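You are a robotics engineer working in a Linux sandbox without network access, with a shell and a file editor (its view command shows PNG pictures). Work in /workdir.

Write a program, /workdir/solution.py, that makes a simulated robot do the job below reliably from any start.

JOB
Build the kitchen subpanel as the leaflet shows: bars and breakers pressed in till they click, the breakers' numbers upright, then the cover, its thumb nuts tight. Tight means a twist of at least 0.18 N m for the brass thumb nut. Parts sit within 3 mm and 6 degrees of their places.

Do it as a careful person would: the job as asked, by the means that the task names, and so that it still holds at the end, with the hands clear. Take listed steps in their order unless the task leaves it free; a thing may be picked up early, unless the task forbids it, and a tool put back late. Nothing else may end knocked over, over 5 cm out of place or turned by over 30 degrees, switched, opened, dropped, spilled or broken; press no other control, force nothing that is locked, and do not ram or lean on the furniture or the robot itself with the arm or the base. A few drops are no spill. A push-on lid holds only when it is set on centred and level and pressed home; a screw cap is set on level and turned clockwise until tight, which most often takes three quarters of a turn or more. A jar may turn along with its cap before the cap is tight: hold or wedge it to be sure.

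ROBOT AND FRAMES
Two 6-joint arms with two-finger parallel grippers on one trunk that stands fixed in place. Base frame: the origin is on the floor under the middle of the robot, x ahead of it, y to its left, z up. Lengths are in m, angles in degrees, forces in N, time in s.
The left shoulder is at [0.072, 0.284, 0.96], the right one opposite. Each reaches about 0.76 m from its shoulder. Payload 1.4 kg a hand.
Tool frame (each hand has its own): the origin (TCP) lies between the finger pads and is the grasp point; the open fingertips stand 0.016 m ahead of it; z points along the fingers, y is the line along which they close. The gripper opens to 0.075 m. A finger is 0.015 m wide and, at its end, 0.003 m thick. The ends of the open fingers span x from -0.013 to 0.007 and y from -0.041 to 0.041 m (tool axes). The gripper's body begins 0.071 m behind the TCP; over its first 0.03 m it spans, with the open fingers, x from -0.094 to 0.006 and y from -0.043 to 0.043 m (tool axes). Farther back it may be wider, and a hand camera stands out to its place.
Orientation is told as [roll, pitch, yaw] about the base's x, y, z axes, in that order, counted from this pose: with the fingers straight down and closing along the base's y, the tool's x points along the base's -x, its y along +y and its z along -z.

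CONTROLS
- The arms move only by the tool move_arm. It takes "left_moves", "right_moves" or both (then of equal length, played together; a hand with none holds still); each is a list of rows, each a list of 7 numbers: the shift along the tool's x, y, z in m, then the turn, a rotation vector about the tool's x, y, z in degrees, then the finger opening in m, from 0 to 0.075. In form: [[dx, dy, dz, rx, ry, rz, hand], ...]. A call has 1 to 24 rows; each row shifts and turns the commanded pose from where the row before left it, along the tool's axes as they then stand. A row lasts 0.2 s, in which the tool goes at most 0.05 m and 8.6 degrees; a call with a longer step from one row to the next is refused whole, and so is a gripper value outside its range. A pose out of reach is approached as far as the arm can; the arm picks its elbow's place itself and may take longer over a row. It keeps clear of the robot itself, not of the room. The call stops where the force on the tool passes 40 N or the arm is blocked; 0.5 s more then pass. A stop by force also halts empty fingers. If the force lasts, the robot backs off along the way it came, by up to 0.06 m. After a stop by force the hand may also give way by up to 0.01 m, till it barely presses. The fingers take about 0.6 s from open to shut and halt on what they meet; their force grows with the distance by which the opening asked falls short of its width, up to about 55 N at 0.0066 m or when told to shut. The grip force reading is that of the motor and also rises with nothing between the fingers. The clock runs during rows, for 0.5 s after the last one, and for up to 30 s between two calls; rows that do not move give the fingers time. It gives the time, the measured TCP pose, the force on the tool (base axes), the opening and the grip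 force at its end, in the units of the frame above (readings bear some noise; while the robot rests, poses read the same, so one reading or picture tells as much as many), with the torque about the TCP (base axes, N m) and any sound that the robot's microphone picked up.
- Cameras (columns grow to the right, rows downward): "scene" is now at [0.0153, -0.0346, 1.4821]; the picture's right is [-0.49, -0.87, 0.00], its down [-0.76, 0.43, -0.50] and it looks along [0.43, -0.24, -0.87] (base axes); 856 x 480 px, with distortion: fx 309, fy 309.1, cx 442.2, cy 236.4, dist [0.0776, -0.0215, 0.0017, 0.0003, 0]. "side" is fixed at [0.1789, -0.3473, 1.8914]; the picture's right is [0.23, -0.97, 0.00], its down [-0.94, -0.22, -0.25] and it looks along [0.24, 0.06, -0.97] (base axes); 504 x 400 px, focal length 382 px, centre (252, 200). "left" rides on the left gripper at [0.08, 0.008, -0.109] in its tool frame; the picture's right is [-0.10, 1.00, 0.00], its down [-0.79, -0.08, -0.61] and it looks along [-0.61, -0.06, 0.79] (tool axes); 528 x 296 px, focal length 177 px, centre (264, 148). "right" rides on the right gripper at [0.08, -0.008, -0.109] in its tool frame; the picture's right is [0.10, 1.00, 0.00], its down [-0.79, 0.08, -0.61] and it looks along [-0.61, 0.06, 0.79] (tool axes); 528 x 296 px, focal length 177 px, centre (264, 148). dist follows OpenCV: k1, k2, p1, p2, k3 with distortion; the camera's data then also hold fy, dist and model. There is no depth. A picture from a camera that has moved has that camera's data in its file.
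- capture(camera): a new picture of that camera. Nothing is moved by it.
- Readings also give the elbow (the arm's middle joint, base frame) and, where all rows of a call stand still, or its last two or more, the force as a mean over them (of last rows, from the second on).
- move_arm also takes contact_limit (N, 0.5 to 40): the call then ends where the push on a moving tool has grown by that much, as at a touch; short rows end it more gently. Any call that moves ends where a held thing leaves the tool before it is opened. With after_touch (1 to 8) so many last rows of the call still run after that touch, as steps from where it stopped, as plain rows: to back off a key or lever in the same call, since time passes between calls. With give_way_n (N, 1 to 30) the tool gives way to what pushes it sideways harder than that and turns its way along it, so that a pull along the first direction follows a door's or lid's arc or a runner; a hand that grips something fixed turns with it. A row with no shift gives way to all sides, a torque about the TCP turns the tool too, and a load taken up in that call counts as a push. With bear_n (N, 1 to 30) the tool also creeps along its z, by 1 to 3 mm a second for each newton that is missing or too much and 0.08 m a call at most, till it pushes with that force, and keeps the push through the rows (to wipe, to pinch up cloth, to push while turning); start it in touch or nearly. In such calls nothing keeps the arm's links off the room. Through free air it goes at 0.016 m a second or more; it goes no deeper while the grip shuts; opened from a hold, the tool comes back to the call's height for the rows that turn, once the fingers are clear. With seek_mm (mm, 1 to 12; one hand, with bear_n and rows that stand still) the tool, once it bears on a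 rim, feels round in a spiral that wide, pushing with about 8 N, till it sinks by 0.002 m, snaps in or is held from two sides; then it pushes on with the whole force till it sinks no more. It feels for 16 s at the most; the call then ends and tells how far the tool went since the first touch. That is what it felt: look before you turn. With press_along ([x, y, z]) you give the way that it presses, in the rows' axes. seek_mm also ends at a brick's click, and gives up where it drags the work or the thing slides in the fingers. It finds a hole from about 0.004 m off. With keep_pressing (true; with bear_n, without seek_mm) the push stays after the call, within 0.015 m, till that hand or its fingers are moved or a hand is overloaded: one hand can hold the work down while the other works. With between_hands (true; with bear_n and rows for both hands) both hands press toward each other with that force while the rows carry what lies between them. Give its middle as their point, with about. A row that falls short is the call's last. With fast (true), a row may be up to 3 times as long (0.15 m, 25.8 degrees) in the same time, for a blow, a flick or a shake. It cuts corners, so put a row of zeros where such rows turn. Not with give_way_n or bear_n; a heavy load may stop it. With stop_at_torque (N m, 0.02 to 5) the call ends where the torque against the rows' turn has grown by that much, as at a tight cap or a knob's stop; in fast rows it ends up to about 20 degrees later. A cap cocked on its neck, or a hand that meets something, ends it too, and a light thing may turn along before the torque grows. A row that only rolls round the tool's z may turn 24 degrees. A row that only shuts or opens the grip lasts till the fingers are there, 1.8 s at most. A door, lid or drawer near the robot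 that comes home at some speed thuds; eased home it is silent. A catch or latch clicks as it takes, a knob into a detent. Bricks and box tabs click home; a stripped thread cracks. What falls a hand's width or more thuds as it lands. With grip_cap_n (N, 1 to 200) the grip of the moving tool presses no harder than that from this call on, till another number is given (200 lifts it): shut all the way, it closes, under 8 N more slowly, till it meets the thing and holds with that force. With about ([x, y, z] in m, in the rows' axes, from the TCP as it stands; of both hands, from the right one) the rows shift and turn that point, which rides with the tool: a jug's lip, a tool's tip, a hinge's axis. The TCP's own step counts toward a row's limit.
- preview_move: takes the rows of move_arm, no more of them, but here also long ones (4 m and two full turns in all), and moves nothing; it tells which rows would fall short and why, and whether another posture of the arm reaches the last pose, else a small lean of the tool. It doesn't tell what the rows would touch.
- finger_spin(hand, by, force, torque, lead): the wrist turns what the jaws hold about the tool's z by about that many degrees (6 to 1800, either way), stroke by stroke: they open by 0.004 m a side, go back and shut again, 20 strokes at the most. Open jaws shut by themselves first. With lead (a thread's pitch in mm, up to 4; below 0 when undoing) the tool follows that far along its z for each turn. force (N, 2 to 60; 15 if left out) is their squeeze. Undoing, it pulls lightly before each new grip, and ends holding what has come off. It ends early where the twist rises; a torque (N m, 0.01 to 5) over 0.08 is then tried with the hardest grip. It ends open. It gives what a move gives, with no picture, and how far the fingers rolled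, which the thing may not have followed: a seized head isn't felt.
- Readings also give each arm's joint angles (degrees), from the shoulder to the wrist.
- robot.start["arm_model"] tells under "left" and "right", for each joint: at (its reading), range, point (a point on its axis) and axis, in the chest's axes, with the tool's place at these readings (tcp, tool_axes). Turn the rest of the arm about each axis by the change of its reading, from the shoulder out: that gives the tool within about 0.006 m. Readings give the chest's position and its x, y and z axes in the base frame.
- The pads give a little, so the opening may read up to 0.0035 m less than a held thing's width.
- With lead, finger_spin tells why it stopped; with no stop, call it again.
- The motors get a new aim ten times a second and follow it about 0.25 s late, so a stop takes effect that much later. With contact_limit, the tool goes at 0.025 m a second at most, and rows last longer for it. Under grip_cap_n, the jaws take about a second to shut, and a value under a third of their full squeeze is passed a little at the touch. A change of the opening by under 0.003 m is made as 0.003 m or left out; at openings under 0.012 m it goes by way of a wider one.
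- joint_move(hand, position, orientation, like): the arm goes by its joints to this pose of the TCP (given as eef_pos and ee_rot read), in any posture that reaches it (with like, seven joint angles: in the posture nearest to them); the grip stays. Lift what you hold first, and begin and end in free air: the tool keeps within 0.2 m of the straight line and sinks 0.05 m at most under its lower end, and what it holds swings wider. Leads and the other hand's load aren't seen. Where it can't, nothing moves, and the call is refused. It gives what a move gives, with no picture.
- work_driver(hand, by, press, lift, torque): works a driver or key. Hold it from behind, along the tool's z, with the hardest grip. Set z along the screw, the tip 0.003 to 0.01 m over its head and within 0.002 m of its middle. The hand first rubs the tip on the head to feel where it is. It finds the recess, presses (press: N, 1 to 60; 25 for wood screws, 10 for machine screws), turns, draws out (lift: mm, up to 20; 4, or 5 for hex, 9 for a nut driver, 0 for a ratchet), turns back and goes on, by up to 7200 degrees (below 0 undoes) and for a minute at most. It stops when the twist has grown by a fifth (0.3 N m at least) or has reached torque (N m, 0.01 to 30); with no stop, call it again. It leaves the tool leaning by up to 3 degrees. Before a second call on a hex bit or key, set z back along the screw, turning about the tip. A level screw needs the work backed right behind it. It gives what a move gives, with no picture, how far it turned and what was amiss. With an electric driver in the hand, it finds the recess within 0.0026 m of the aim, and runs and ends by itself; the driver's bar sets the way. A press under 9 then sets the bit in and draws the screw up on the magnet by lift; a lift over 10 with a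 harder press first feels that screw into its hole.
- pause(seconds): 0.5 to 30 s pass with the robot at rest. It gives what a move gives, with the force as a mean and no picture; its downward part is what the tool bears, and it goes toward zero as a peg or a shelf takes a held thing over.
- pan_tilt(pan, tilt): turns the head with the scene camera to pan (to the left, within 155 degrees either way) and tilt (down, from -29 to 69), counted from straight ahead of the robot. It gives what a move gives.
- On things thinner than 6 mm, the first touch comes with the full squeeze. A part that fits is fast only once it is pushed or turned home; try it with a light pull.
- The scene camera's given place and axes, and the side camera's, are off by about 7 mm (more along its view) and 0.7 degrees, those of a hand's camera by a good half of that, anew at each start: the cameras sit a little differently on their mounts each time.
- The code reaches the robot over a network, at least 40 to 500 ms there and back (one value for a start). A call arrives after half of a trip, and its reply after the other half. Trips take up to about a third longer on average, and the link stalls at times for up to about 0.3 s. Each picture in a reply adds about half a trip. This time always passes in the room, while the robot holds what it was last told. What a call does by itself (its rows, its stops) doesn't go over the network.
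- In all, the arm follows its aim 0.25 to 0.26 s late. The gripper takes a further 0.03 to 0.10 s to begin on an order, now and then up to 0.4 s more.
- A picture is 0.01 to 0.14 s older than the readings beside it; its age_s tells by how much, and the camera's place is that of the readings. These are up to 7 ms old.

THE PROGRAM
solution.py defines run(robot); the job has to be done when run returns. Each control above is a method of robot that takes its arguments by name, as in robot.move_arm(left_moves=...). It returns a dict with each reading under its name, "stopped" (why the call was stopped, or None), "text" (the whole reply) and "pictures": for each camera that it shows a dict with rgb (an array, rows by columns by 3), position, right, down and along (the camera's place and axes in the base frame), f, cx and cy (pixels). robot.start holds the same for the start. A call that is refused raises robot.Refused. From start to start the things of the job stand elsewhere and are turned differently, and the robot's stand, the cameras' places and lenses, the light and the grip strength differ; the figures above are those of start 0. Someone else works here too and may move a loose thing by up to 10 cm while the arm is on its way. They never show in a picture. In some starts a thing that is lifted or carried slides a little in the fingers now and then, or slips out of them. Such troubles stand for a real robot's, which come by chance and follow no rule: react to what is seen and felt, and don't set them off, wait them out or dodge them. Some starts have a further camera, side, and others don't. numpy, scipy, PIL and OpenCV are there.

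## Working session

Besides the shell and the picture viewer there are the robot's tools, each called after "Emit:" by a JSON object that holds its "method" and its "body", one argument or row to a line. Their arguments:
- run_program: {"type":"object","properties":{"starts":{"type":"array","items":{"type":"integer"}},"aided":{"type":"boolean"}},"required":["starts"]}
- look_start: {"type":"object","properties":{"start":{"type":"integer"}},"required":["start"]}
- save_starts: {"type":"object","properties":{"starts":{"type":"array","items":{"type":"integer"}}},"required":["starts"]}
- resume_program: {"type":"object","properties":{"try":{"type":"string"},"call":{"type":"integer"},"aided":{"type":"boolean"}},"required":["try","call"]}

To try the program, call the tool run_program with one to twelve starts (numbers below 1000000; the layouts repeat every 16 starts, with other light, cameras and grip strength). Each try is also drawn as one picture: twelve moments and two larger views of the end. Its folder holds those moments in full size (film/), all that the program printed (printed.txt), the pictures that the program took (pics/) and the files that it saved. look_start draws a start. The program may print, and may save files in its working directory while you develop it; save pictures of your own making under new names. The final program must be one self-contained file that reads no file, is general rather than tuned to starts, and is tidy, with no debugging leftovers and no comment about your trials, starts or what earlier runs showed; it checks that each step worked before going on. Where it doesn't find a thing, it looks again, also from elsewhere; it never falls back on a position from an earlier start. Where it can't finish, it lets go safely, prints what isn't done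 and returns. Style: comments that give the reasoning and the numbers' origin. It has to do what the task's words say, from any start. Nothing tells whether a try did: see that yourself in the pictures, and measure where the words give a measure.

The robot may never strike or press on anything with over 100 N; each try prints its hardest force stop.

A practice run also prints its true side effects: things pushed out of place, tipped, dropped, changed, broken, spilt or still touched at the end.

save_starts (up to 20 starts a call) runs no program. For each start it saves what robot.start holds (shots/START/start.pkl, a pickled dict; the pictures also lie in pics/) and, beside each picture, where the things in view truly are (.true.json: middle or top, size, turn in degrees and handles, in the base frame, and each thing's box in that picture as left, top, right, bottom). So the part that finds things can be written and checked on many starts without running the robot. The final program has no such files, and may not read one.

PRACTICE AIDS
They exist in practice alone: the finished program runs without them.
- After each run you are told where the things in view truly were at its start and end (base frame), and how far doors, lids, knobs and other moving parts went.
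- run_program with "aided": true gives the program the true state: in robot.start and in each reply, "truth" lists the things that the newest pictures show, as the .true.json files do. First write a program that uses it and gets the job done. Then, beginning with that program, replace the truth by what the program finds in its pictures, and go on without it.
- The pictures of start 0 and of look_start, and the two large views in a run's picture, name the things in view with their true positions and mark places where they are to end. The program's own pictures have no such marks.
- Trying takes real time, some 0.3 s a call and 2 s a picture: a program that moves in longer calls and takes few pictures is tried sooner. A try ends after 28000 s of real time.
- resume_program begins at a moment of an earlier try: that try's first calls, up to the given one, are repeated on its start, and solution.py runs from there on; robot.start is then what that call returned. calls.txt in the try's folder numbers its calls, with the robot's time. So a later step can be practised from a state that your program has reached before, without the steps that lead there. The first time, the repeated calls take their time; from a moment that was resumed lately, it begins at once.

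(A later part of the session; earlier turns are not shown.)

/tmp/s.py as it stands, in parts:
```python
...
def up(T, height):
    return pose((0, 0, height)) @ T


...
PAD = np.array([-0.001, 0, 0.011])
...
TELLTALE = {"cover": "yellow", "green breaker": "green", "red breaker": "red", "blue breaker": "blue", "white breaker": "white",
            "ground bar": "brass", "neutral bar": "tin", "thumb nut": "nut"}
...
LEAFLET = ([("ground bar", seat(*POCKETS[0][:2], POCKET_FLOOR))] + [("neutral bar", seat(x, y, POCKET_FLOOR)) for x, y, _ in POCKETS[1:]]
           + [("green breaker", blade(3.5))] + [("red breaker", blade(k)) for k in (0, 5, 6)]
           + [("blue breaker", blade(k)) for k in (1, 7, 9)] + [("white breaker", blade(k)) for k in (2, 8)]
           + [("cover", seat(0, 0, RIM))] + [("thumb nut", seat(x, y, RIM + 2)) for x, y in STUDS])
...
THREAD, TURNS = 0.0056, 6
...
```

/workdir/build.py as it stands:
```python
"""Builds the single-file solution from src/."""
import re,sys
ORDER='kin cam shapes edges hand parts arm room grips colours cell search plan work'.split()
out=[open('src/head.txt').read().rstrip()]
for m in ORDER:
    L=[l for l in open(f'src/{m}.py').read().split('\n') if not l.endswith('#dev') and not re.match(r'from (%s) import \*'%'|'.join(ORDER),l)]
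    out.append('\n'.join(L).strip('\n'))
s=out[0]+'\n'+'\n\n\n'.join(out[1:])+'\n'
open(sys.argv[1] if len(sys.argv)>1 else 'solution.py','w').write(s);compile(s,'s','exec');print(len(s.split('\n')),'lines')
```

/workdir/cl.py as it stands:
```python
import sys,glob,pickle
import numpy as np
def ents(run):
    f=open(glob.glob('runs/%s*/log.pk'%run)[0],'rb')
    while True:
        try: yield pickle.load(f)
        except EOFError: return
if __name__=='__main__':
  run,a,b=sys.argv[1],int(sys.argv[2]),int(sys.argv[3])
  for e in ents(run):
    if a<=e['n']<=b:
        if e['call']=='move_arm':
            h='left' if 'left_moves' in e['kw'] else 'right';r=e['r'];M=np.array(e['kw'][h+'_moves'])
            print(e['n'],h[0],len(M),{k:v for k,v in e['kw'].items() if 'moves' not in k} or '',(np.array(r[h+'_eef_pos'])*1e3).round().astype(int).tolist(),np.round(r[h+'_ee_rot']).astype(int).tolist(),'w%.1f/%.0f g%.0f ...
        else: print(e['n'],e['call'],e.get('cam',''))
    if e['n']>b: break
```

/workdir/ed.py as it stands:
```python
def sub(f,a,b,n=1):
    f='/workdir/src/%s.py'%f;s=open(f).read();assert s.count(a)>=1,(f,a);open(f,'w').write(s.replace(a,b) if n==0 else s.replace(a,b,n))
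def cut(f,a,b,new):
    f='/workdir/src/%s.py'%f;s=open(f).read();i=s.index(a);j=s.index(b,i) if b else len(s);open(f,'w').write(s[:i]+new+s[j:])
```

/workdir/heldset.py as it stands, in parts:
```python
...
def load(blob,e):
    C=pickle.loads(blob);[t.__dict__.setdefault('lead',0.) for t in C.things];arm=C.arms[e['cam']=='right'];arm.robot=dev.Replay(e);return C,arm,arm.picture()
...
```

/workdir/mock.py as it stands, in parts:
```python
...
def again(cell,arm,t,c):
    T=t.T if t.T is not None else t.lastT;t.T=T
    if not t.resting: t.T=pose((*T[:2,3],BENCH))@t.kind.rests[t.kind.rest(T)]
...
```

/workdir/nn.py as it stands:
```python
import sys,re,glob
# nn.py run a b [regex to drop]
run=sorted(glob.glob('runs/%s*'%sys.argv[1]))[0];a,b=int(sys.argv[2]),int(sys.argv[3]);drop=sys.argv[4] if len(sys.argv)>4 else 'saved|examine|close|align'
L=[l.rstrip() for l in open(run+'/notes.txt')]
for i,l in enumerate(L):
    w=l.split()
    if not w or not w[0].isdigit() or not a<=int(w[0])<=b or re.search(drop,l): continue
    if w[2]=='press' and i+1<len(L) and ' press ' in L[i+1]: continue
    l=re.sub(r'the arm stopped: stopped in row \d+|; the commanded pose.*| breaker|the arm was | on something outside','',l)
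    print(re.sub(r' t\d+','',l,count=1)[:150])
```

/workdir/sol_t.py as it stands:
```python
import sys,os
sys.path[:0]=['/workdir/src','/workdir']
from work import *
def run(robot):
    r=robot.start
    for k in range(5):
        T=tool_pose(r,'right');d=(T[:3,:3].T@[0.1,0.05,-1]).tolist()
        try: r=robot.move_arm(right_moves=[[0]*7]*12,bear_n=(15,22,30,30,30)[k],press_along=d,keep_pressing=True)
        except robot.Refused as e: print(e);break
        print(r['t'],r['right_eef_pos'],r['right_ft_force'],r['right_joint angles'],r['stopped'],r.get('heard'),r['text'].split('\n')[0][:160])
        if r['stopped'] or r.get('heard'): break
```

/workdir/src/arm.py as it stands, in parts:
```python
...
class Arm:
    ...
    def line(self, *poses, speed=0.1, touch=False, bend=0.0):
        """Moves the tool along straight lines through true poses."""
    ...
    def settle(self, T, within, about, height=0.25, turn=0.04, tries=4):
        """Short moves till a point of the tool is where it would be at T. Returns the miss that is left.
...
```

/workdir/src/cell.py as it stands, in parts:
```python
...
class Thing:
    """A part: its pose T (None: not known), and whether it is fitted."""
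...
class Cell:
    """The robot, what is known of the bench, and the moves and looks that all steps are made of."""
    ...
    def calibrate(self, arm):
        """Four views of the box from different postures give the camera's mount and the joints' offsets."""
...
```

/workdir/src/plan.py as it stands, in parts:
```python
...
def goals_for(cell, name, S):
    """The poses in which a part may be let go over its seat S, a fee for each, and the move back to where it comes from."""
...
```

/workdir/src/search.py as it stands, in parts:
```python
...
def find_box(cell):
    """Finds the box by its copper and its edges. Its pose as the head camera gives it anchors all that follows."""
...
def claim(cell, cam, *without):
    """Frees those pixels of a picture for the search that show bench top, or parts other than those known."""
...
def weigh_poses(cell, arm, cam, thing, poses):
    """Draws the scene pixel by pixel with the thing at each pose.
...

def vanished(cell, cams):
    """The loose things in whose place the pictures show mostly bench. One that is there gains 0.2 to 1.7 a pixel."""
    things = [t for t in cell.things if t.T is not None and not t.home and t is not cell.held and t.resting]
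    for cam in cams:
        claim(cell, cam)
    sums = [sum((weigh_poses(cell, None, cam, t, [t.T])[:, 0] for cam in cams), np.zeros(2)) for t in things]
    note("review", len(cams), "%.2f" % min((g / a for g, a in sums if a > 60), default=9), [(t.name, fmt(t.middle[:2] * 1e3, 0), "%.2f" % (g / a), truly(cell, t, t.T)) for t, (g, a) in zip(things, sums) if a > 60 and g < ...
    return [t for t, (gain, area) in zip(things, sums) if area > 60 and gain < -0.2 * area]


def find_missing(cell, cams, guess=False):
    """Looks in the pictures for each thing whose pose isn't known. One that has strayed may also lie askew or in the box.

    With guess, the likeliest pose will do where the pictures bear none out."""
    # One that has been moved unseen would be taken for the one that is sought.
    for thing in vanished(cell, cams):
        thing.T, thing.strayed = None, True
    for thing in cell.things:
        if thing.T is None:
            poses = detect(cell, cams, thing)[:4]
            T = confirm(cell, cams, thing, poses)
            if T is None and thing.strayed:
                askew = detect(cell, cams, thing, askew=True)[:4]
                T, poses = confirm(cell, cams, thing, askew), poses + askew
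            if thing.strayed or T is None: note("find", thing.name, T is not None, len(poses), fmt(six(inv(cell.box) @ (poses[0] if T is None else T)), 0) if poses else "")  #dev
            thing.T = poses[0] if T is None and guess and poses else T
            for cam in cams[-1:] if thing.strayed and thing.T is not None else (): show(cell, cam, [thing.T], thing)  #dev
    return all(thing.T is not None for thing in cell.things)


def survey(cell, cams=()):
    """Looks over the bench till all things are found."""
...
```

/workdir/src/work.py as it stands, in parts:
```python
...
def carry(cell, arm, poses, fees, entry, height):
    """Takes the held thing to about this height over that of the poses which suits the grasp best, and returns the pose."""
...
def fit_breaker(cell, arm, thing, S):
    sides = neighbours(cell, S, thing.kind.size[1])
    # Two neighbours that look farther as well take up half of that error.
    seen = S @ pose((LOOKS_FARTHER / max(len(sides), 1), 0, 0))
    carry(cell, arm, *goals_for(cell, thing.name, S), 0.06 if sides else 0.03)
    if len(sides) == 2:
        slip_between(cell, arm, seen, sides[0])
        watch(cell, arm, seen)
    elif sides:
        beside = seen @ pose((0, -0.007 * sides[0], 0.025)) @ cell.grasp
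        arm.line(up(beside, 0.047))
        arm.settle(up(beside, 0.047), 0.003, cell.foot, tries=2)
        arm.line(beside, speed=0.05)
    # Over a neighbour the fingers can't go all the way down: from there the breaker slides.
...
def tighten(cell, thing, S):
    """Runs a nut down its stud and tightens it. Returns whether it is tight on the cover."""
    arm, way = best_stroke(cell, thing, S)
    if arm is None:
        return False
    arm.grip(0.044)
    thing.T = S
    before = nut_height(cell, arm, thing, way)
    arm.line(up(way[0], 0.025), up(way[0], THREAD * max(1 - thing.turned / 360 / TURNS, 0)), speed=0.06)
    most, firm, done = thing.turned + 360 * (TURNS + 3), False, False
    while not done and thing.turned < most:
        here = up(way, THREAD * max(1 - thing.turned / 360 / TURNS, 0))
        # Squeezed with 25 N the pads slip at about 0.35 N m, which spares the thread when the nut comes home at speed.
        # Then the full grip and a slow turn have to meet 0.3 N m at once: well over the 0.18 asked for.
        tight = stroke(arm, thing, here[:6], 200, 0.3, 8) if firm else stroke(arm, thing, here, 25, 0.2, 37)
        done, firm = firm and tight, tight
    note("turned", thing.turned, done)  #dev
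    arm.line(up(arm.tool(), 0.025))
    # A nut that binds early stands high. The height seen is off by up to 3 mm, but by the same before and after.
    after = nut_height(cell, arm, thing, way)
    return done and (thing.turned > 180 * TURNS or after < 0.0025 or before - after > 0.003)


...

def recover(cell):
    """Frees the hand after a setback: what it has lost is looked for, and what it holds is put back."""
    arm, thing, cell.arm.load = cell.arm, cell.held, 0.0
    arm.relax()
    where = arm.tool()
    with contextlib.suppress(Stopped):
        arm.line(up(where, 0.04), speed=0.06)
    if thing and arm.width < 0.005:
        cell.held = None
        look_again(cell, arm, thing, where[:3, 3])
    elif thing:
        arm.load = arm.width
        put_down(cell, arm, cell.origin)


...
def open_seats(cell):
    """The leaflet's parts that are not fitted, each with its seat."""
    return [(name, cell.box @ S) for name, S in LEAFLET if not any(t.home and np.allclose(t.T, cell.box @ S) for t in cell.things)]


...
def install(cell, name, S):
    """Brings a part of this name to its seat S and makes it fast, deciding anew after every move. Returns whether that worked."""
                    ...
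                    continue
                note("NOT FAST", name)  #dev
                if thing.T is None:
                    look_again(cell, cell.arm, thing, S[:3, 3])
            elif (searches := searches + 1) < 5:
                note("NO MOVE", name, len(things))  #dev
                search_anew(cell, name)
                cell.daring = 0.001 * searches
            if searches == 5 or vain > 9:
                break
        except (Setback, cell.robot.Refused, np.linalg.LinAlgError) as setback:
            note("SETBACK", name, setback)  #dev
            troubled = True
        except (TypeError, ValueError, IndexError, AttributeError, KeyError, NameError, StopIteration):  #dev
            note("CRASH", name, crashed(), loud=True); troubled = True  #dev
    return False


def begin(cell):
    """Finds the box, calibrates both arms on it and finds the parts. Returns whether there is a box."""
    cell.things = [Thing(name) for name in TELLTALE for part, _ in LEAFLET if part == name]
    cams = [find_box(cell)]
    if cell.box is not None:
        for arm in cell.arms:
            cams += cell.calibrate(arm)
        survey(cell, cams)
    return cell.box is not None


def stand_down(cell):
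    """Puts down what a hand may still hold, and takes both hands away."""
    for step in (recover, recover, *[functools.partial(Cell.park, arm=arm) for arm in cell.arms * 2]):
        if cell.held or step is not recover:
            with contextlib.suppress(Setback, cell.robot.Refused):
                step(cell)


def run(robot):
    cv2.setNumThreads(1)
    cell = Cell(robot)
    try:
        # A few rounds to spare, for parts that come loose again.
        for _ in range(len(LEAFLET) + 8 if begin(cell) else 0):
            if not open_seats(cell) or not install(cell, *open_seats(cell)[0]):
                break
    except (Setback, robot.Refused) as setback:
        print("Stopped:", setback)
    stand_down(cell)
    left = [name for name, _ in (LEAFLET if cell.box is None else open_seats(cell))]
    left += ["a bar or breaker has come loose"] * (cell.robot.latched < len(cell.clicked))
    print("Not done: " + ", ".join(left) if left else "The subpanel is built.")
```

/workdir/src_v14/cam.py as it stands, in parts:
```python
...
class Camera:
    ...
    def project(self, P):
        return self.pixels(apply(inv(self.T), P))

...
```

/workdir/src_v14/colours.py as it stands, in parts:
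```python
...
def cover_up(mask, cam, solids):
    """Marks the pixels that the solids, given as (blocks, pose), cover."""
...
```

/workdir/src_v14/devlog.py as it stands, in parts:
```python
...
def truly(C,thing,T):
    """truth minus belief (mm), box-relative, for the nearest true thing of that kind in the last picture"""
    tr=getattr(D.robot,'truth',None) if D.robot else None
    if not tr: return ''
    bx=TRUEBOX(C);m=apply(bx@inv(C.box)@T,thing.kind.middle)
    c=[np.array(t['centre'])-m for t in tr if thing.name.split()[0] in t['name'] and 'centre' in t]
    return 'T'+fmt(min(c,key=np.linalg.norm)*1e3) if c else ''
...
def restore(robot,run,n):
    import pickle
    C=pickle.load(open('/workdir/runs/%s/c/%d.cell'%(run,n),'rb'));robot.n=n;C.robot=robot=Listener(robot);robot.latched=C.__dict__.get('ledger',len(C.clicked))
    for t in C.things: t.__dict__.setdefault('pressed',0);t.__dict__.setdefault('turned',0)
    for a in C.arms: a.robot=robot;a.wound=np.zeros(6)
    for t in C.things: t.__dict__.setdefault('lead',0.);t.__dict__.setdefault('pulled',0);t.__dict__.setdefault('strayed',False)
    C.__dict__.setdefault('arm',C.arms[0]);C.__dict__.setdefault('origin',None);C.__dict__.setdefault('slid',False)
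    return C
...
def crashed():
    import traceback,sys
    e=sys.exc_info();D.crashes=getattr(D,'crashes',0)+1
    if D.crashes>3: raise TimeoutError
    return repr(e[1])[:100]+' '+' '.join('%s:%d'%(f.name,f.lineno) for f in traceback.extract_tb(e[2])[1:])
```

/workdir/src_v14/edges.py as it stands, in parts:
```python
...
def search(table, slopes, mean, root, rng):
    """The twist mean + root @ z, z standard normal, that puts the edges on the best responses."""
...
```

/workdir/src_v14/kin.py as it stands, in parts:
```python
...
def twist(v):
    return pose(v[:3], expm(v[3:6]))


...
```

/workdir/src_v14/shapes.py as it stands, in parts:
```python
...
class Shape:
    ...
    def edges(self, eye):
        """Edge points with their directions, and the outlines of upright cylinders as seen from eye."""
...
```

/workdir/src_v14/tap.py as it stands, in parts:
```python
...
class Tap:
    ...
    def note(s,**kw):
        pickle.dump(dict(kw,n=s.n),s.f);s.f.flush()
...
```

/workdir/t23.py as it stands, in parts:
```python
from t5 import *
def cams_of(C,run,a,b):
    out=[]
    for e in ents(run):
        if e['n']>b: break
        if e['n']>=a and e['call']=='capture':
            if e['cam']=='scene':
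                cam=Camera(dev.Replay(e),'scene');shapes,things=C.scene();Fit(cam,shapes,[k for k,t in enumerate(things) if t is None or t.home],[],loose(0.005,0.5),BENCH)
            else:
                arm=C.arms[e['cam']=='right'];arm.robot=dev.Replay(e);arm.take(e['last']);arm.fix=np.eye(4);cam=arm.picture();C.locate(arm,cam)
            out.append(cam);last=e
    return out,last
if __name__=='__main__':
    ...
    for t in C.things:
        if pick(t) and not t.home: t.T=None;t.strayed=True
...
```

```bash
cd /workdir; python cl.py 047_start142 1733 1741; python cl.py 047_start142 1765 1770; grep -h "^\(10[3-9]\|20[0-7]\) .*press" runs/047_start142/notes.txt | cut -c1-150; python cl.py 047_start142 200 206; grep -h "press .*snap" runs/04[4-7]_*/notes.txt | wc -l; python cl.py 047_start129 1248 1252
```

```text
1733 r 1  [518, -107, 863] [0, 36, -90] w43.9/44 g0 F [2, 0, -3]  
1734 r 24  [508, -107, 858] [8, -13, 83] w43.9/44 g0 F [5, 2, 1]  
1735 r 6  [523, -87, 860] [0, -10, 126] w43.9/44 g0 F [1, 1, 0]  
1736 capture right
1737 r 4  [520, -79, 835] [-1, -10, 127] w43.9/44 g0 F [11, 5, 0]  
1738 r 1 {'grip_cap_n': 25} [520, -79, 835] [-1, -10, 127] w0.0/0 g0 F [-5, -3, -1]  
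1739 r 1 {'grip_cap_n': 200} [520, -78, 835] [-1, -10, 127] w44.2/44 g0 F [7, 2, 0]  
1740 r 1  [520, -79, 835] [-1, -11, 127] w44.2/44 g0 F [-1, -1, -1]  
1741 r 5  [519, -79, 873] [-1, -10, 127] w44.2/44 g0 F [-4, -2, 0]  
1765 capture right
1766 r 5  [518, -86, 818] [0, -30, 111] w44.2/44 g0 F [1, 0, 1]  
1767 r 1 {'grip_cap_n': 25} [520, -85, 817] [0, -30, 111] w24.8/0 g22 F [4, 0, 3]  
1768 r 24 {'stop_at_torque': 0.2} [513, -75, 818] [0, -30, -49] w24.8/0 g21 F [-4, -4, -1]  
1769 r 3 {'stop_at_torque': 0.2} [514, -75, 818] [0, -30, -59] w24.8/0 g20 F [-6, -4, -1]  
1770 r 1 {'grip_cap_n': 200} [514, -75, 818] [0, -30, -59] w43.6/44 g0 F [3, 2, 0]  
104 t256 press 9.0 [1 -5 -24] [0.1 -1.1] [9 12 7 8 12] None 
106 t263 press 14.3 [1 -5 -24] [-0.2 -1.5] [14 19 11 13 20] None 
107 t269 press 17.7 [1 -5 -24] [0.4 -1.9] [18 24 14 16 25] stopped in row 24 (left hand): the arm was blocked (hand on something outside); the command
108 t275 press 17.3 [1 -5 -24] [-0.7 -8.0] [17 25 13 15 26] stopped in row 24 (left hand): the arm was blocked (hand on something outside); the comman
201 t512 press 7.5 [1 -2 -22] [0.1 -0.4] [8 10 6 7 12] None 
203 t520 press 12.0 [1 -2 -22] [0.1 -0.2] [12 16 10 11 19] None 
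204 t526 press 14.9 [1 -2 -22] [1.8 -1.4] [15 20 12 14 24] stopped in row 24 (left hand): the arm was blocked (hand on something outside); the command
205 t532 press 14.6 [1 -2 -22] [3.0 -4.9] [15 22 11 13 26] stopped in row 24 (left hand): the arm was blocked (hand on something outside); the command
200 l 7  [664, 52, 802] [-4, -46, -15] w8.6/8 g0 F [-6, 2, 8]  
201 l 18  [664, 51, 803] [-4, -46, -15] w8.6/8 g0 F [2, -2, 6]  
202 l 24  [662, 50, 799] [-4, -46, -15] w8.6/8 g0 F [-7, 3, 10]  
203 l 7  [664, 51, 802] [-4, -46, -15] w8.6/8 g0 F [-2, 1, 6]  
204 l 24  [664, 49, 804] [-4, -47, -15] w8.6/8 g0 F [-8, 4, 1]  row 24 (left hand): the arm was blocked (hand on something 
205 l 24  [665, 44, 804] [-4, -48, -15] w8.6/8 g0 F [-10, 4, 1] snap row 24 (left hand): the arm was blocked (hand on something 
206 l 1  [662, 45, 804] [-4, -47, -15] w8.6/8 g0 F [-11, 5, 1]  
237
1248 capture left
1249 l 1  [512, 5, 812] [-2, -27, -88] w22.9/23 g0 F [-4, 1, 0]  
1250 l 1  [512, 5, 812] [-1, -27, -88] w22.9/23 g0 F [-4, 2, -1]  
1251 l 4  [530, -5, 879] [2, -29, -90] w22.9/23 g0 F [-4, 1, 1]  
1252 l 1  [528, -4, 875] [1, -29, -90] w22.9/23 g0 F [-2, 1, 1]  
```

```bash
cd /workdir; cat > e60.py <<'E'
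from ed import *
sub('work',"""    carry(cell, arm, *goals_for(cell, thing.name, S), 0.06 if sides else 0.03)
""","""    # If it sits a little deeper in the fingers than planned, it is only let go that much higher.
    goals, fees, entry = goals_for(cell, thing.name, S)
    carry(cell, arm, up(goals, 0.003), fees, entry, 0.057 if sides else 0.027)
""")
sub('work',"""    arm.line(up(way[0], 0.025), up(way[0], THREAD * max(1 - thing.turned / 360 / TURNS, 0)), speed=0.06)
""","""    arm.settle(up(way[0], 0.025), 0.003, PAD, tries=2)
    arm.line(up(way[0], THREAD * max(1 - thing.turned / 360 / TURNS, 0)), speed=0.06)
""")
sub('work',"vain > 9:","vain > 14:")
E
python e60.py; python - <<'E'
import glob,re
for f in sorted(glob.glob('runs/04[4-7]_*/notes.txt')):
    cur=None;out=[];nf=0;prev=0
    for l in open(f):
        if ' saved ' in l: cur=l.split(' saved ')[1].split(' cpu')[0]
        if 'NOT FAST' in l and 'bar' in l: nf+=1
        m=re.search(r' press \S+ \[.*?\] \[.*?\] \[(.*?)\] (.*)',l)
        if m and cur and 'bar' in cur:
            top=max(map(float,m[1].split()))
            if 'snap' in m[2]: out.append('%s%d(%d)%s'%(cur[0],top,prev if prev<top else 0,'*%d'%nf if nf else ''));nf=0;prev=0
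            else: prev=top
    print(f[5:-10].replace('_start',':'),*out,end=' | ')
E
```

```text
044:105 g24(15) n15(0) | 044:110 | 044:67 g13(0) n15(0) | 044:72 g16(10) n24(15) n24(15) | 044:73 g24(15) n15(0) n15(0) | 044:75 | 044:78 | 044:83 g18(11) n15(0) | 044:88 | 044:89 g30(24) n15(0) n24(15) | 044:91 | 044:94 | 045:112 g13(0) n24(15) | 045:114 g28(27)*2 n15(0) n24(15) | 045:115 g25(20) n24(15) n24(15) | 045:116 g13(0) n24(15) n24(15) | 045:119 n15(0)*4 n24(15) | 045:120 n15(13)*3 n15(0) | 045:121 g24(15) n24(15) | 045:122 g13(0) n24(15) n24(15) | 045:123 g12(0) n24(15) n24(15) | 045:124 g25(20)*4 n15(0) n15(0) | 045:125 g14(0) n24(15) n15(0) | 047:128 g22(14) n24(15) | 047:129 g20(12) n15(0) n24(15) | 047:130 g13(0) n24(15) n24(15) | 047:131 g13(0) n15(0) n24(15) | 047:133 g21(13) | 047:134 g25(20) n24(15) n15(0) | 047:135 g13(0) n15(0) | 047:136 g18(11) | 047:140 g20(13) n15(0) n15(0) | 047:142 g26(24)*6 n24(15) n23(14) | 047:143 g26(21) n24(15) n15(0) | 
```

```bash
cd /workdir; cat > e61.py <<'E'
from ed import *
sub('work',"""        except (Setback, cell.robot.Refused, np.linalg.LinAlgError) as setback:
            note("SETBACK", name, setback)  #dev
            troubled = True
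        except (TypeError, ValueError, IndexError, AttributeError, KeyError, NameError, StopIteration):  #dev
            note("CRASH", name, crashed(), loud=True); troubled = True  #dev
    return False
""","""        except (TypeError, ValueError, IndexError, AttributeError, KeyError, NameError, StopIteration):  #dev
            note("CRASH", name, crashed(), loud=True); troubled = True  #dev
        except (*TROUBLES, cell.robot.Refused) as setback:
            note("SETBACK", name, setback)  #dev
            print(f"Setback with the {name}: {str(setback).split(';')[0]}")
            troubled = True
    return False
""")
sub('work',"""def recover(cell):""","""# A fit or a plan that comes out empty or singular is a setback like any other.
TROUBLES = (Setback, ValueError, IndexError, TypeError)


def recover(cell):""")
cut('work','def begin(cell):',None,'''def begin(cell):
    """Finds the box, calibrates both arms on it and finds the parts. Returns whether that worked."""
    for _ in range(3):
        with contextlib.suppress(*TROUBLES, cell.robot.Refused):
            cell.things = [Thing(name) for name in TELLTALE for part, _ in LEAFLET if part == name]
            if (cam := find_box(cell)) is not None:
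                survey(cell, sum((cell.calibrate(arm) for arm in cell.arms), [cam]))
                return True
        note("BEGIN AGAIN", loud=True)  #dev
    return False


def stand_down(cell):
    """Puts down what a hand may still hold, and takes both hands away."""
    for step in (recover, recover, recover, *[functools.partial(Cell.park, arm=arm) for arm in cell.arms * 2]):
        if cell.held or step is not recover:
            with contextlib.suppress(*TROUBLES, cell.robot.Refused):
                step(cell)


def run(robot):
    cv2.setNumThreads(1)
    cell = Cell(robot)
    # A few rounds to spare, for parts that come loose again.
    for _ in range(len(LEAFLET) + 8 if begin(cell) else 0):
        if not open_seats(cell) or not install(cell, *open_seats(cell)[0]):
            break
    stand_down(cell)
    left = [name for name, _ in (LEAFLET if cell.box is None else open_seats(cell))]
    left += ["a bar or breaker has come loose"] * (cell.robot.latched < len(cell.clicked))
    print("Not done: " + ", ".join(left) if left else "The subpanel is built.")
''')
sub('devlog',"t.__dict__.setdefault('strayed',False)","t.__dict__.setdefault('strayed',False);C.daring=0.")
E
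python e61.py; cat > src/head.txt <<'E'
"""Builds the kitchen subpanel as the leaflet shows.

The arms are soft and read some millimetres off, so nothing is done by their readings alone. Block models of the box and
the parts are found in the pictures by their colours and fitted to their edges. The box anchors the map of the bench and
corrects the hand cameras' poses, and through them the arms'.

For each of the leaflet's seats in turn, a planner chooses arm and grasp. Where no grasp suits both the bench and the
seat, the part is set down and taken anew; where it is out of reach, it is dragged or raked nearer. After every move the
next one is decided afresh from the map, which also deals with parts that slip or that someone moves.

Each step is checked: bars and breakers by their look and their click, the cover by its look, the nuts by their twist.

The sections, in order: kinematics, cameras, shapes, edge fits, the gripper's look, the parts' models, moving an arm,
keeping clear, grasps, colours, the map, searching, planning, and the steps of the job.
"""
E
python build.py /tmp/sol_t.py; python -m pyflakes /tmp/sol_t.py 2>&1 | head; head -40 /tmp/sol_t.py | tail -26; grep -n -i "#.*\(trial\|start [0-9]\|runs\b\|tried\|measured\|earlier\)" /tmp/sol_t.py | cut -c1-170
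(python mock.py 0:17 4 9 > /tmp/m1.txt 2>&1 &) ; python mock.py 0:17 10 13 > /tmp/m2.txt 2>&1; sleep 15; cat /tmp/m1.txt /tmp/m2.txt | grep -v "rake\|drag" | cut -c1-150
```

```text
2924 lines
python3.13: No module named pyflakes
"""
import contextlib
import functools

import numpy as np
import cv2
import scipy.linalg
from scipy.spatial.transform import Rotation

rad = np.radians


def rot(axis, angle):
    """Rotation matrix (or a stack of them) about axis 0, 1 or 2."""
    angle = np.asarray(angle, float)
    R = np.zeros(angle.shape + (3, 3))
    i, j = (axis + 1) % 3, (axis + 2) % 3
    R[..., axis, axis] = 1
    R[..., i, i] = R[..., j, j] = np.cos(angle)
    R[..., j, i] = np.sin(angle)
    R[..., i, j] = -np.sin(angle)
    return R


def pose(p=(0, 0, 0), R=None):
    p = np.asarray(p, float)
454:# A finger from tip to root: z, its x span and its thickness (tool axes, m), measured in pictures of the gripper.
513:# The box, measured in close pictures (mm). Its frame: middle of its foot, x away from the robot, y to the left.
850:        # What a finger touches things with is its convex hull, whose back edge runs straight from tip to root.
4 calls 1540 t 2962 cpu 122
   TIGHT 445 right red breaker gap 13 want 25 at 38 of 635
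   TIGHT 766 left cover gap 13 want 25 at 302 of 628
10 calls 1760 t 3106 cpu 141
13 calls 1481 t 2590 cpu 128
```

```bash
cd /workdir; cat /tmp/m1.txt | tail -3; echo '{"seats":[0,1,2],"stop":2,"minutes":25}' > cfg.json; cp sol_main.py solution.py
```

```text
   429 drag red breaker 0.3 right [682 -141] [-26 -15]
   TIGHT 445 right red breaker gap 13 want 25 at 38 of 635
   TIGHT 766 left cover gap 13 want 25 at 302 of 628
```

Emit:
{"method": "run_program", "body": {
  "starts": [128,136],
  "aided": true
}}

```text
start 128: the program ran to its end; ended at 779 s after 401 calls; force stops 0; side effects: none; picture: runs/048_start128/film.png
truly, at the start (base frame, m): grey subpanel cover middle [0.526, 0.125, 0.74], turned 6.0 degrees; red breaker middle [0.5, -0.372, 0.764], turned 105.0 degrees; blue breaker middle [0.447, -0.464, 0.764], turned -73.0 degrees; white breaker middle [0.373, -0.651, 0.742], turned -12.0 degrees; wide green breaker middle [0.569, -0.47, 0.755], turned 85.0 degrees; red breaker middle [0.338, -0.259, 0.742], turned 161.0 degrees; red breaker middle [0.46, -0.553, 0.764], turned -22.0 degrees; blue breaker middle [0.377, -0.571, 0.764], turned -86.0 degrees; white breaker middle [0.697, -0.538, 0.742], turned -59.0 degrees; blue breaker middle [0.58, -0.593, 0.742], turned 129.0 degrees; short neutral bar middle [0.549, -0.029, 0.737], turned 3.0 degrees; short neutral bar middle [0.423, -0.206, 0.742], turned -86.0 degrees; long brass ground bar middle [0.358, -0.111, 0.737], turned -171.0 degrees; brass thumb nut middle [0.416, -0.062, 0.738], turned -89.0 degrees; brass thumb nut middle [0.362, -0.027, 0.738], turned 17.0 degrees; brass thumb nut middle [0.693, -0.303, 0.738], turned -153.0 degrees
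truly, at the end (base frame, m): grey subpanel cover middle [0.526, 0.125, 0.74], turned 6.0 degrees; red breaker middle [0.5, -0.372, 0.764], turned 105.0 degrees; blue breaker middle [0.447, -0.464, 0.764], turned -73.0 degrees; white breaker middle [0.373, -0.651, 0.742], turned -12.0 degrees; wide green breaker middle [0.569, -0.47, 0.755], turned 85.0 degrees; red breaker middle [0.338, -0.259, 0.742], turned 161.0 degrees; red breaker middle [0.46, -0.553, 0.764], turned -22.0 degrees; blue breaker middle [0.377, -0.571, 0.764], turned -86.0 degrees; white breaker middle [0.697, -0.538, 0.742], turned -59.0 degrees; blue breaker middle [0.58, -0.593, 0.742], turned 129.0 degrees; short neutral bar middle [0.482, -0.258, 0.766], turned -90.0 degrees; short neutral bar middle [0.482, -0.142, 0.766], turned 90.0 degrees; long brass ground bar middle [0.618, -0.2, 0.766], turned -90.0 degrees; brass thumb nut middle [0.416, -0.062, 0.738], turned -89.0 degrees; brass thumb nut middle [0.362, -0.027, 0.738], turned 17.0 degrees; brass thumb nut middle [0.593, -0.366, 0.738], turned -175.0 degrees
Setback with the neutral bar: the fingers missed
401 t779 end 0 latched 3

start 136: the program ran to its end; ended at 962 s after 435 calls; force stops 0; side effects: ground bar is still touched; picture: runs/048_start136/film.png
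truly, at the start (base frame, m): grey subpanel cover middle [0.586, 0.248, 0.74], turned 12.0 degrees; red breaker middle [0.75, -0.429, 0.742], turned -86.0 degrees; blue breaker middle [0.532, -0.474, 0.742], turned 1.0 degrees; white breaker middle [0.466, -0.152, 0.742], turned -167.0 degrees; wide green breaker middle [0.748, -0.295, 0.755], turned -81.0 degrees; red breaker middle [0.388, -0.239, 0.742], turned -38.0 degrees; red breaker middle [0.633, -0.399, 0.742], turned 112.0 degrees; blue breaker middle [0.423, -0.492, 0.742], turned 144.0 degrees; white breaker middle [0.52, -0.271, 0.742], turned -64.0 degrees; blue breaker middle [0.637, -0.279, 0.742], turned -59.0 degrees; short neutral bar middle [0.411, -0.053, 0.737], turned 85.0 degrees; short neutral bar middle [0.757, -0.113, 0.737], turned -71.0 degrees; long brass ground bar middle [0.413, 0.053, 0.737], turned -102.0 degrees; brass thumb nut middle [0.401, -0.174, 0.738], turned -22.0 degrees; brass thumb nut middle [0.38, 0.192, 0.738], turned 88.0 degrees; brass thumb nut middle [0.479, -0.022, 0.738], turned -47.0 degrees
truly, at the end (base frame, m): grey subpanel cover middle [0.586, 0.248, 0.74], turned 12.0 degrees; red breaker middle [0.75, -0.429, 0.742], turned -86.0 degrees; blue breaker middle [0.416, 0.08, 0.742], turned -151.0 degrees; white breaker middle [0.466, -0.152, 0.742], turned -167.0 degrees; wide green breaker middle [0.461, -0.364, 0.755], turned -33.0 degrees; red breaker middle [0.388, -0.239, 0.742], turned -38.0 degrees; red breaker middle [0.558, -0.356, 0.742], turned 115.0 degrees; blue breaker middle [0.423, -0.492, 0.742], turned 144.0 degrees; white breaker middle [0.52, -0.271, 0.742], turned -64.0 degrees; blue breaker middle [0.526, -0.457, 0.742],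 turned -61.0 degrees; short neutral bar middle [0.411, -0.053, 0.737], turned 85.0 degrees; short neutral bar middle [0.693, -0.26, 0.737], turned 22.0 degrees; long brass ground bar middle [0.469, -0.59, 0.78], turned -174.0 degrees; brass thumb nut middle [0.401, -0.174, 0.738], turned -22.0 degrees; brass thumb nut middle [0.38, 0.192, 0.738], turned 88.0 degrees; brass thumb nut middle [0.479, -0.022, 0.738], turned -47.0 degrees
Setback with the ground bar: the grasp doesn't suit the stroke
Setback with the ground bar: the grasp doesn't suit the place
435 t962 TIME
```

```bash
cd /workdir; uptime; ps aux --sort=-%cpu | head -4 | cut -c1-160; cat /tmp/m1.txt | tail -4; grep -h "saved\|plan \|SETBACK\|raking\|review\|drag \|LANDED\|find " runs/048_start136/notes.txt | cut -c1-170
```

```text
 17:55:38 up 15:20,  0 users,  load average: 0.01, 0.10, 0.31
USER       PID %CPU %MEM    VSZ   RSS TTY      STAT START   TIME COMMAND
root         1  0.7  0.3  67856 15544 ?        S<Ll 02:35   7:04 /process_api --firecracker-init --addr 0.0.0.0:2024 --max-ws-buffer-size 32768 --block-local-co
root     13034  0.3  0.0      0     0 ?        I    16:58   0:11 [kdamond.0]
   429 drag red breaker 0.3 right [682 -141] [-26 -15]
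   TIGHT 445 right red breaker gap 13 want 25 at 38 of 635
   TIGHT 766 left cover gap 13 want 25 at 302 of 628
9 calls 1208 t 2117 cpu 180
45 t120 review 16 9.00 []
45 t120 saved ground bar cpu 47 rss 319
47 t152 review 1 0.53 []
47 t152 raking neutral bar [0 30 81 130 177 229 240] [-0.01 -1.00] []
47 t152 plan ground bar S[402 54]-rz40/50-E-rx50/65-E
108 t274 review 3 0.36 []
108 t274 find neutral bar True 4 [162 -114 7 104 38 -104]
108 t274 saved ground bar cpu 77 rss 333
110 t279 review 1 0.90 []
110 t279 raking neutral bar [0 20 71 110 129 155] [0.19 -0.98] ['green breaker']
110 t279 drag green breaker 0.4 right [719 -319] [-15 26]
121 t304 saved ground bar cpu 87 rss 335
123 t307 review 1 0.93 []
123 t307 raking neutral bar [0 20 71 83 129 155] [0.19 -0.98] ['green breaker']
123 t307 plan green breaker S[729 -266]-rz50/50-S
142 t350 saved ground bar cpu 100 rss 336
144 t351 review 1 0.52 []
144 t351 raking neutral bar [0 20 71 123 169 193] [0.19 -0.98] []
144 t351 plan ground bar E[527 -371]-rx40/55-E
154 t375 SETBACK ground bar the grasp doesn't suit the stroke
164 t392 saved ground bar cpu 111 rss 336
166 t393 review 1 0.47 []
166 t393 raking neutral bar [0 20 71 123 169 193] [0.19 -0.98] []
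166 t393 plan ground bar E[531 -371]-rx40/55-E
206 t475 review 3 -0.46 [('red breaker', '[739 -421]', '-0.46', 'T[5.1 -3.3 -0.3]')]
206 t475 find red breaker True 4 [152 -413 12 -90 -3 3]
206 t475 find neutral bar True 4 [166 -200 7 45 81 -45]
206 t475 saved ground bar cpu 131 rss 336
208 t481 review 1 0.66 []
208 t481 raking neutral bar [0 32 57 73 88 64 79 95 113 94 118] [-0.30 -0.95] ['red breaker', 'blue breaker']
208 t481 plan ground bar E[535 -372]-rx30/30-E
226 t532 saved ground bar cpu 155 rss 336
228 t534 review 1 0.70 []
228 t534 raking neutral bar [0 32 57 73 88 64 79 95 113 94 118] [-0.30 -0.95] ['red breaker', 'blue breaker']
228 t534 drag red breaker 0.1 right [603 -406] [-78 45]
241 t564 saved ground bar cpu 167 rss 336
243 t567 review 1 0.74 []
243 t567 raking neutral bar [0 32 57 73 88 104 119 135 153 134 158] [-0.30 -0.95] ['blue breaker']
243 t567 plan blue breaker S[524 -472]-rz0/0-S
266 t615 saved ground bar cpu 181 rss 336
268 t617 review 1 0.30 []
268 t617 raking neutral bar [0 32 57 73 88 104 119 135 153 174 198] [-0.30 -0.95] []
268 t617 plan ground bar E[458 -584]-rz30/52-E
321 t723 review 3 0.49 []
321 t723 find neutral bar True 4 [155 -261 7 94 -49 94]
321 t723 saved ground bar cpu 195 rss 337
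323 t726 review 1 0.50 []
323 t726 raking neutral bar [0 -0 23 48 34 59 85] [-0.72 0.70] ['blue breaker']
323 t726 drag blue breaker 0.2 right [612 -309] [26 -15]
334 t750 saved ground bar cpu 206 rss 339
336 t753 review 1 0.77 []
336 t753 raking neutral bar [0 -0 9 8 34 59 85] [-0.72 0.70] ['blue breaker']
336 t753 drag blue breaker 0.2 right [639 -323] [15 -26]
347 t778 saved ground bar cpu 218 rss 339
349 t780 review 1 0.58 []
349 t780 raking neutral bar [0 -40 -17 8 34 60 85] [-0.72 0.69] ['blue breaker']
349 t780 plan blue breaker S[662 -320]-rz50/50-S
367 t818 saved ground bar cpu 228 rss 339
369 t820 review 1 0.35 []
369 t820 raking neutral bar [0 -0 23 48 74 99 125] [-0.71 0.70] []
369 t820 plan ground bar E[455 -587]-rz50/71-E
412 t913 review 3 0.72 []
412 t913 find neutral bar True 4 [89 -198 7 85 -57 85]
412 t913 saved ground bar cpu 248 rss 339
414 t918 review 1 0.88 []
414 t918 plan ground bar E[456 -588]-rx70/31-U
425 t941 SETBACK ground bar the grasp doesn't suit the place
435 t962 saved end cpu 255 rss 339
```

```bash
cd /workdir; grep -h "saved\|plan \|SETBACK\|review\|LANDED\|gripped.*70.0\|NO MOVE" runs/048_start128/notes.txt | cut -c1-150
```

```text
43 t96 review 16 9.00 []
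43 t96 saved ground bar cpu 38 rss 318
45 t122 review 1 0.56 []
45 t122 plan ground bar S[346 -116]-rz50/40-E-rx50/50-E
101 t224 review 3 0.34 []
101 t224 saved ground bar cpu 59 rss 318
103 t228 review 1 -0.02 []
103 t228 plan ground bar E[471 -17]-rz50/52-E
144 t304 review 3 -0.74 [('white breaker', '[684 -544]', '-0.74', 'T[-3.3 -2.3 -0.3]')]
163 t350 review 10 0.45 []
163 t350 saved ground bar cpu 87 rss 318
165 t355 review 1 0.43 []
165 t355 plan ground bar E[470 -24]-rx80/19-U
207 t430 saved ground bar cpu 107 rss 318
222 t457 saved ground bar cpu 109 rss 318
222 t457 saved neutral bar cpu 109 rss 318
224 t458 review 1 0.53 []
224 t458 plan neutral bar U[408 -210]-rx10/10-U
261 t522 saved neutral bar cpu 129 rss 318
274 t547 saved neutral bar cpu 131 rss 318
274 t547 saved neutral bar cpu 131 rss 318
276 t548 review 1 1.08 []
276 t548 plan neutral bar S[538 -36]-ly45/45-S-rz50/40-E-lx40/50-U-rx10/10-U
286 t583 LANDED [-11.2 6.0 -6.9 -0.9 -0.5 0.4]
291 t588 LANDED [-8.3 7.2 -9.8 -0.9 -0.8 0.5]
292 t589 gripped [-8.9 -1.8 -18.0 0.4 0.3 -0.1] w 74.9 of 70.0, open 75 [-0 5 19]
294 t591 SETBACK neutral bar the fingers missed
296 t593 saved neutral bar cpu 150 rss 318
298 t594 review 1 0.59 []
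298 t594 plan neutral bar S[537 -35]-ly45/45-S-rz50/40-E-lx40/50-U-rx10/10-U
308 t617 gripped [-0.3 2.2 0.7 -0.3 -0.0 -0.1] w 69.1 of 70.0, open 75 [-0 5 19]
385 t749 saved neutral bar cpu 178 rss 318
400 t776 saved neutral bar cpu 180 rss 318
401 t779 saved end cpu 180 rss 318
```

```bash
cd /workdir; for s in 128 136; do ls -l --time-style=full-iso runs/048_start$s/c | awk 'NR>1{print substr($7,1,8),$9}' | sort | sed -n '1p;4p;8p;$p' | tr '\n' ' '; echo; done;  for s in 129 133; do ls -l --time-style=full-iso runs/047_start$s/c | awk 'NR>1{print substr($7,1,8),$9}' | sort | sed -n '1p;20p;$p' | tr '\n' ' '; echo; done; python nn.py 048_start136 414 435 | cut -c1-170; cat > t24.py <<'E'
from t23 import *
ims=[]
for run,cn,a,b,name,y in (('048_start128',103,139,144,'white breaker',-.544),('048_start136',166,201,206,'red breaker',-.421)):
    C=pickle.load(open('runs/%s/c/%d.cell'%(run,cn),'rb'));cams,e=cams_of(C,run,a,b)
    t=min([t for t in C.things if t.name==name],key=lambda t:abs(t.middle[1]-y)+abs(t.middle[0]-.7))
    for cam in cams:
        claim(C,cam);g=weigh_poses(C,None,cam,t,[t.T])[:,0];print(run,g,cam.project(t.middle).round(),cam.T[:3,3].round(3))
        im=cam.rgb[...,::-1].copy();m=cover_up(np.zeros_like(cam.hidden),cam,[(t.kind.blocks,t.T)]);cv2.drawContours(im,cv2.findContours(m.astype('uint8'),0,1)[0],-1,(255,0,255),1);ims.append(im)
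cv2.imwrite('v/a.png',np.vstack([np.hstack(ims[:3]),np.hstack(ims[3:6])]))
E
python t24.py
```

```text
17:29:22 43.cell 17:38:35 207.cell 17:42:55 296.cell 17:47:21 401.cell 
17:29:56 45.cell 17:36:02 142.cell 17:42:02 241.cell 17:52:02 435.cell 
14:26:37 36.cell 15:10:18 728.cell 16:23:32 1811.cell 
14:25:52 38.cell 15:01:12 568.cell 16:34:40 1946.cell 
414 review 1 0.88 []
414 next ground bar 7.3 0.0
414 plan ground bar E[456 -588]-rx70/31-U
422 gripped [2.0 0.5 -0.1 0.1 0.3 0.5] w 13.7 of 14.0, open 34 [0 0 40]
423 carry to 13 5.0
425 watch [2.4 18.9 17.0 1.3 -2.2 1.6] held 0.84 [-20.8 -0.1 -6.4 0.0 -3.4 0.2] slid 1192 0.60 T[-0.7 -0.5 1.4]
425 SETBACK ground bar the grasp doesn't suit the place
427 carry to 0 0.0
429 watch [-1.5 6.4 22.7 1.7 0.2 -0.4] held 0.81 [-20.9 -0.2 -5.7 0.0 -2.9 0.4] slid 147 0.63 T[0.2 -0.0 -1.7]
435 TIMETraceback (most recent call last):
  File "/workdir/t24.py", line 4, in <module>
    C=pickle.load(open('runs/%s/c/%d.cell'%(run,cn),'rb'));cams,e=cams_of(C,run,a,b)
                  ~~~~^^^^^^^^^^^^^^^^^^^^^^^^^^^^^^^^^^^
FileNotFoundError: [Errno 2] No such file or directory: 'runs/048_start128/c/103.cell'
```

View /workdir/v/a.png

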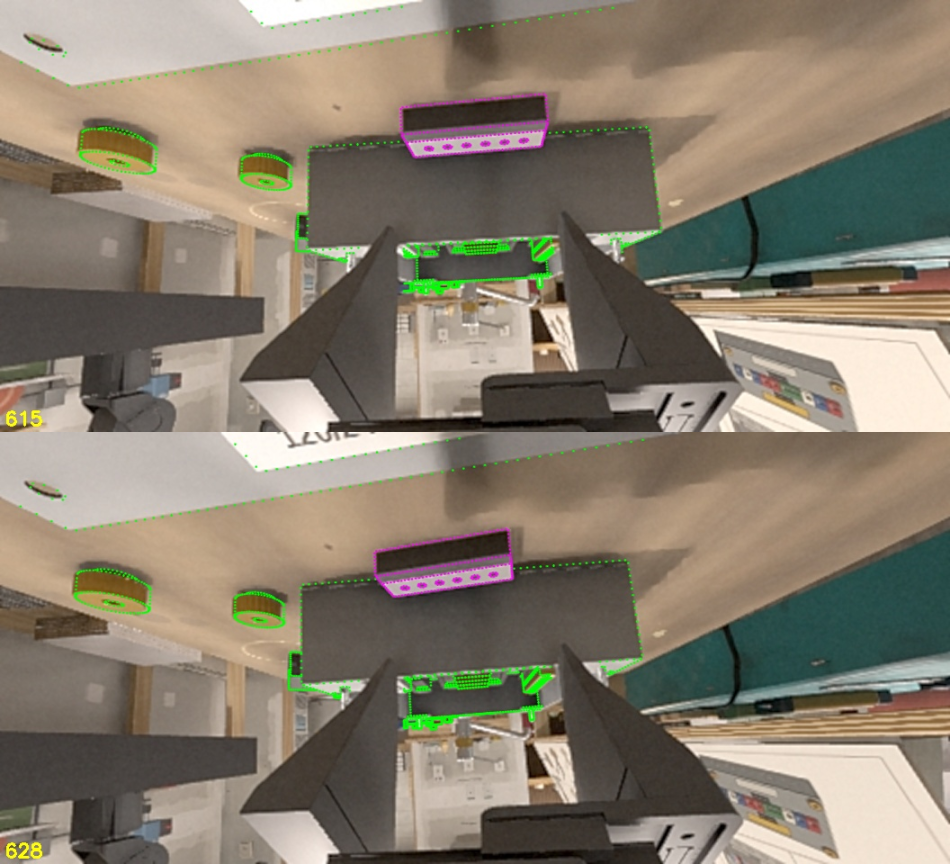

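```bash
cd /workdir; sed -i "s/'048_start128',103/'048_start128',101/; s/'048_start136',166/'048_start136',164/" t24.py; python t24.py
```

```text
048_start128 [0. 0.] [212. -74.] [ 0.55  -0.406  1.013]
048_start128 [-75.97  97.  ] [299. 150.] [ 0.502 -0.296  1.001]
048_start128 [0. 0.] [157. -39.] [ 0.499 -0.498  1.001]
048_start136 [-70.12 212.  ] [286. 152.] [ 0.627 -0.162  1.005]
048_start136 [0. 0.] [316. -53.] [ 0.644 -0.371  1.002]Traceback (most recent call last):
  File "/workdir/t24.py", line 9, in <module>
    cv2.imwrite('v/a.png',np.vstack([np.hstack(ims[:3]),np.hstack(ims[3:6])]))
                          ~~~~~~~~~^^^^^^^^^^^^^^^^^^^^^^^^^^^^^^^^^^^^^^^^^^
    return _nx.concatenate(arrs, 0, dtype=dtype, casting=casting)
           ~~~~~~~~~~~~~~~^^^^^^^^^^^^^^^^^^^^^^^^^^^^^^^^^^^^^^^
ValueError: all the input array dimensions except for the concatenation axis must match exactly, but along dimension 1, the array at index 0 has size 1584 and the array at index 1 has size 1056
```

View /workdir/v/a.png

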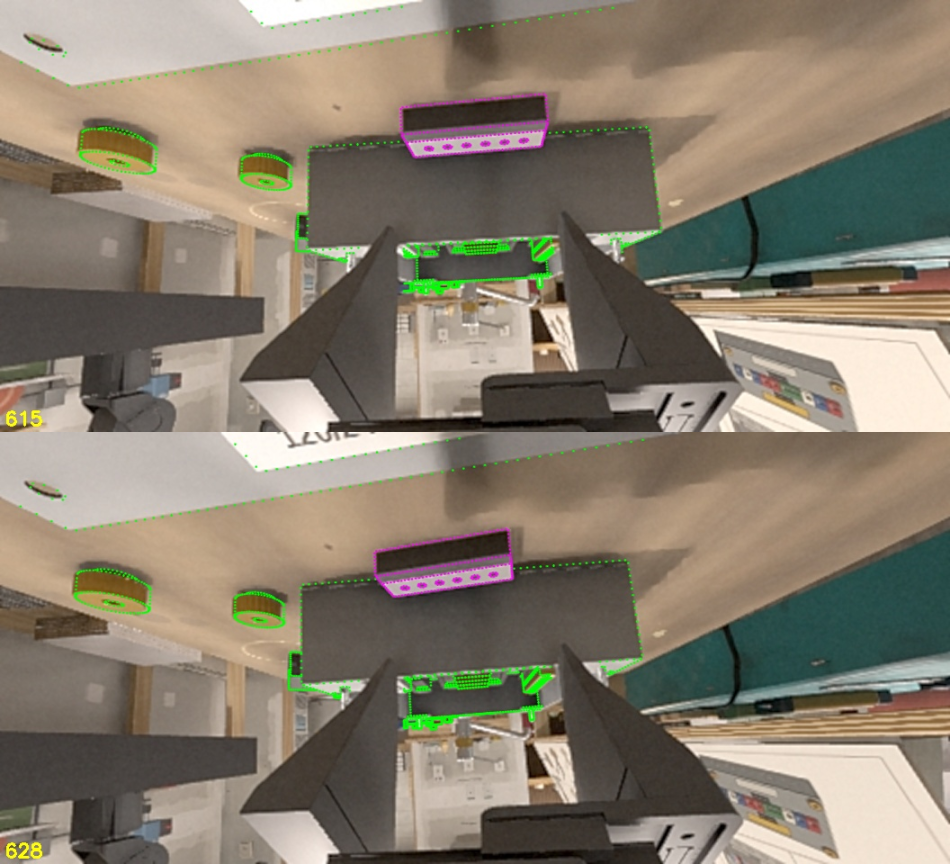

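```bash
cd /workdir; cat > e62.py <<'E'
from ed import *
cut('search','def vanished(cell, cams):','def find_missing','''def vanished(cell, cams):
    """The loose things in whose place the pictures show mostly bench. One that is there gains 0.2 to 1.7 a pixel."""
    things = [t for t in cell.things if t.T is not None and not t.home and t is not cell.held and t.resting]
    sums = np.zeros((len(things), 2))
    for cam in cams:
        claim(cell, cam)
        for t, total in zip(things, sums):
            gain, area = weigh_poses(cell, None, cam, t, [t.T])[:, 0]
            # A view of less than its smallest face tells little.
            if area > np.sort(t.kind.size)[:2].prod() * cam.f.prod() / ((t.middle - cam.T[:3, 3]) ** 2).sum():
                total += gain, area
    note("review", len(cams), "%.2f" % min((g / a for g, a in sums if a > 60), default=9), [(t.name, fmt(t.middle[:2] * 1e3, 0), "%.2f" % (g / a), truly(cell, t, t.T)) for t, (g, a) in zip(things, sums) if a > 60 and g < -0.2 * a])  #dev
    return [t for t, (gain, area) in zip(things, sums) if area > 60 and gain < -0.2 * area]


''')
E
python e62.py; cat > t25.py <<'E'
from t23 import *
for run,cn,a,b in (('048_start128',101,139,144),('048_start136',164,201,206),('047_start128',246,250,255),('047_start136',387,388,406)):
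    C=pickle.load(open('runs/%s/c/%d.cell'%(run,cn),'rb'));cams,e=cams_of(C,run,a,b);vanished(C,cams)
E
python t25.py; echo '{"seats":[0,1,2,3,4,5,6,7,8,9,10,11,12,13,14,15,16],"stop":2,"minutes":165}' > cfg.json; rm -rf src_v15; cp -r src src_v15; df -h /workdir | tail -1
```

```text
review 3 -1.34 [('thumb nut', '[675 -364]', '-1.34', '')]
review 2 -1.33 [('neutral bar', '[745 -169]', '-1.33', '')]
review 3 -0.84 [('red breaker', '[324 -263]', '-0.84', '')]
review 7 -1.17 [('green breaker', '[437 -362]', '-1.17', '')]
/dev/vda        252G   14G   68G  18% /
```

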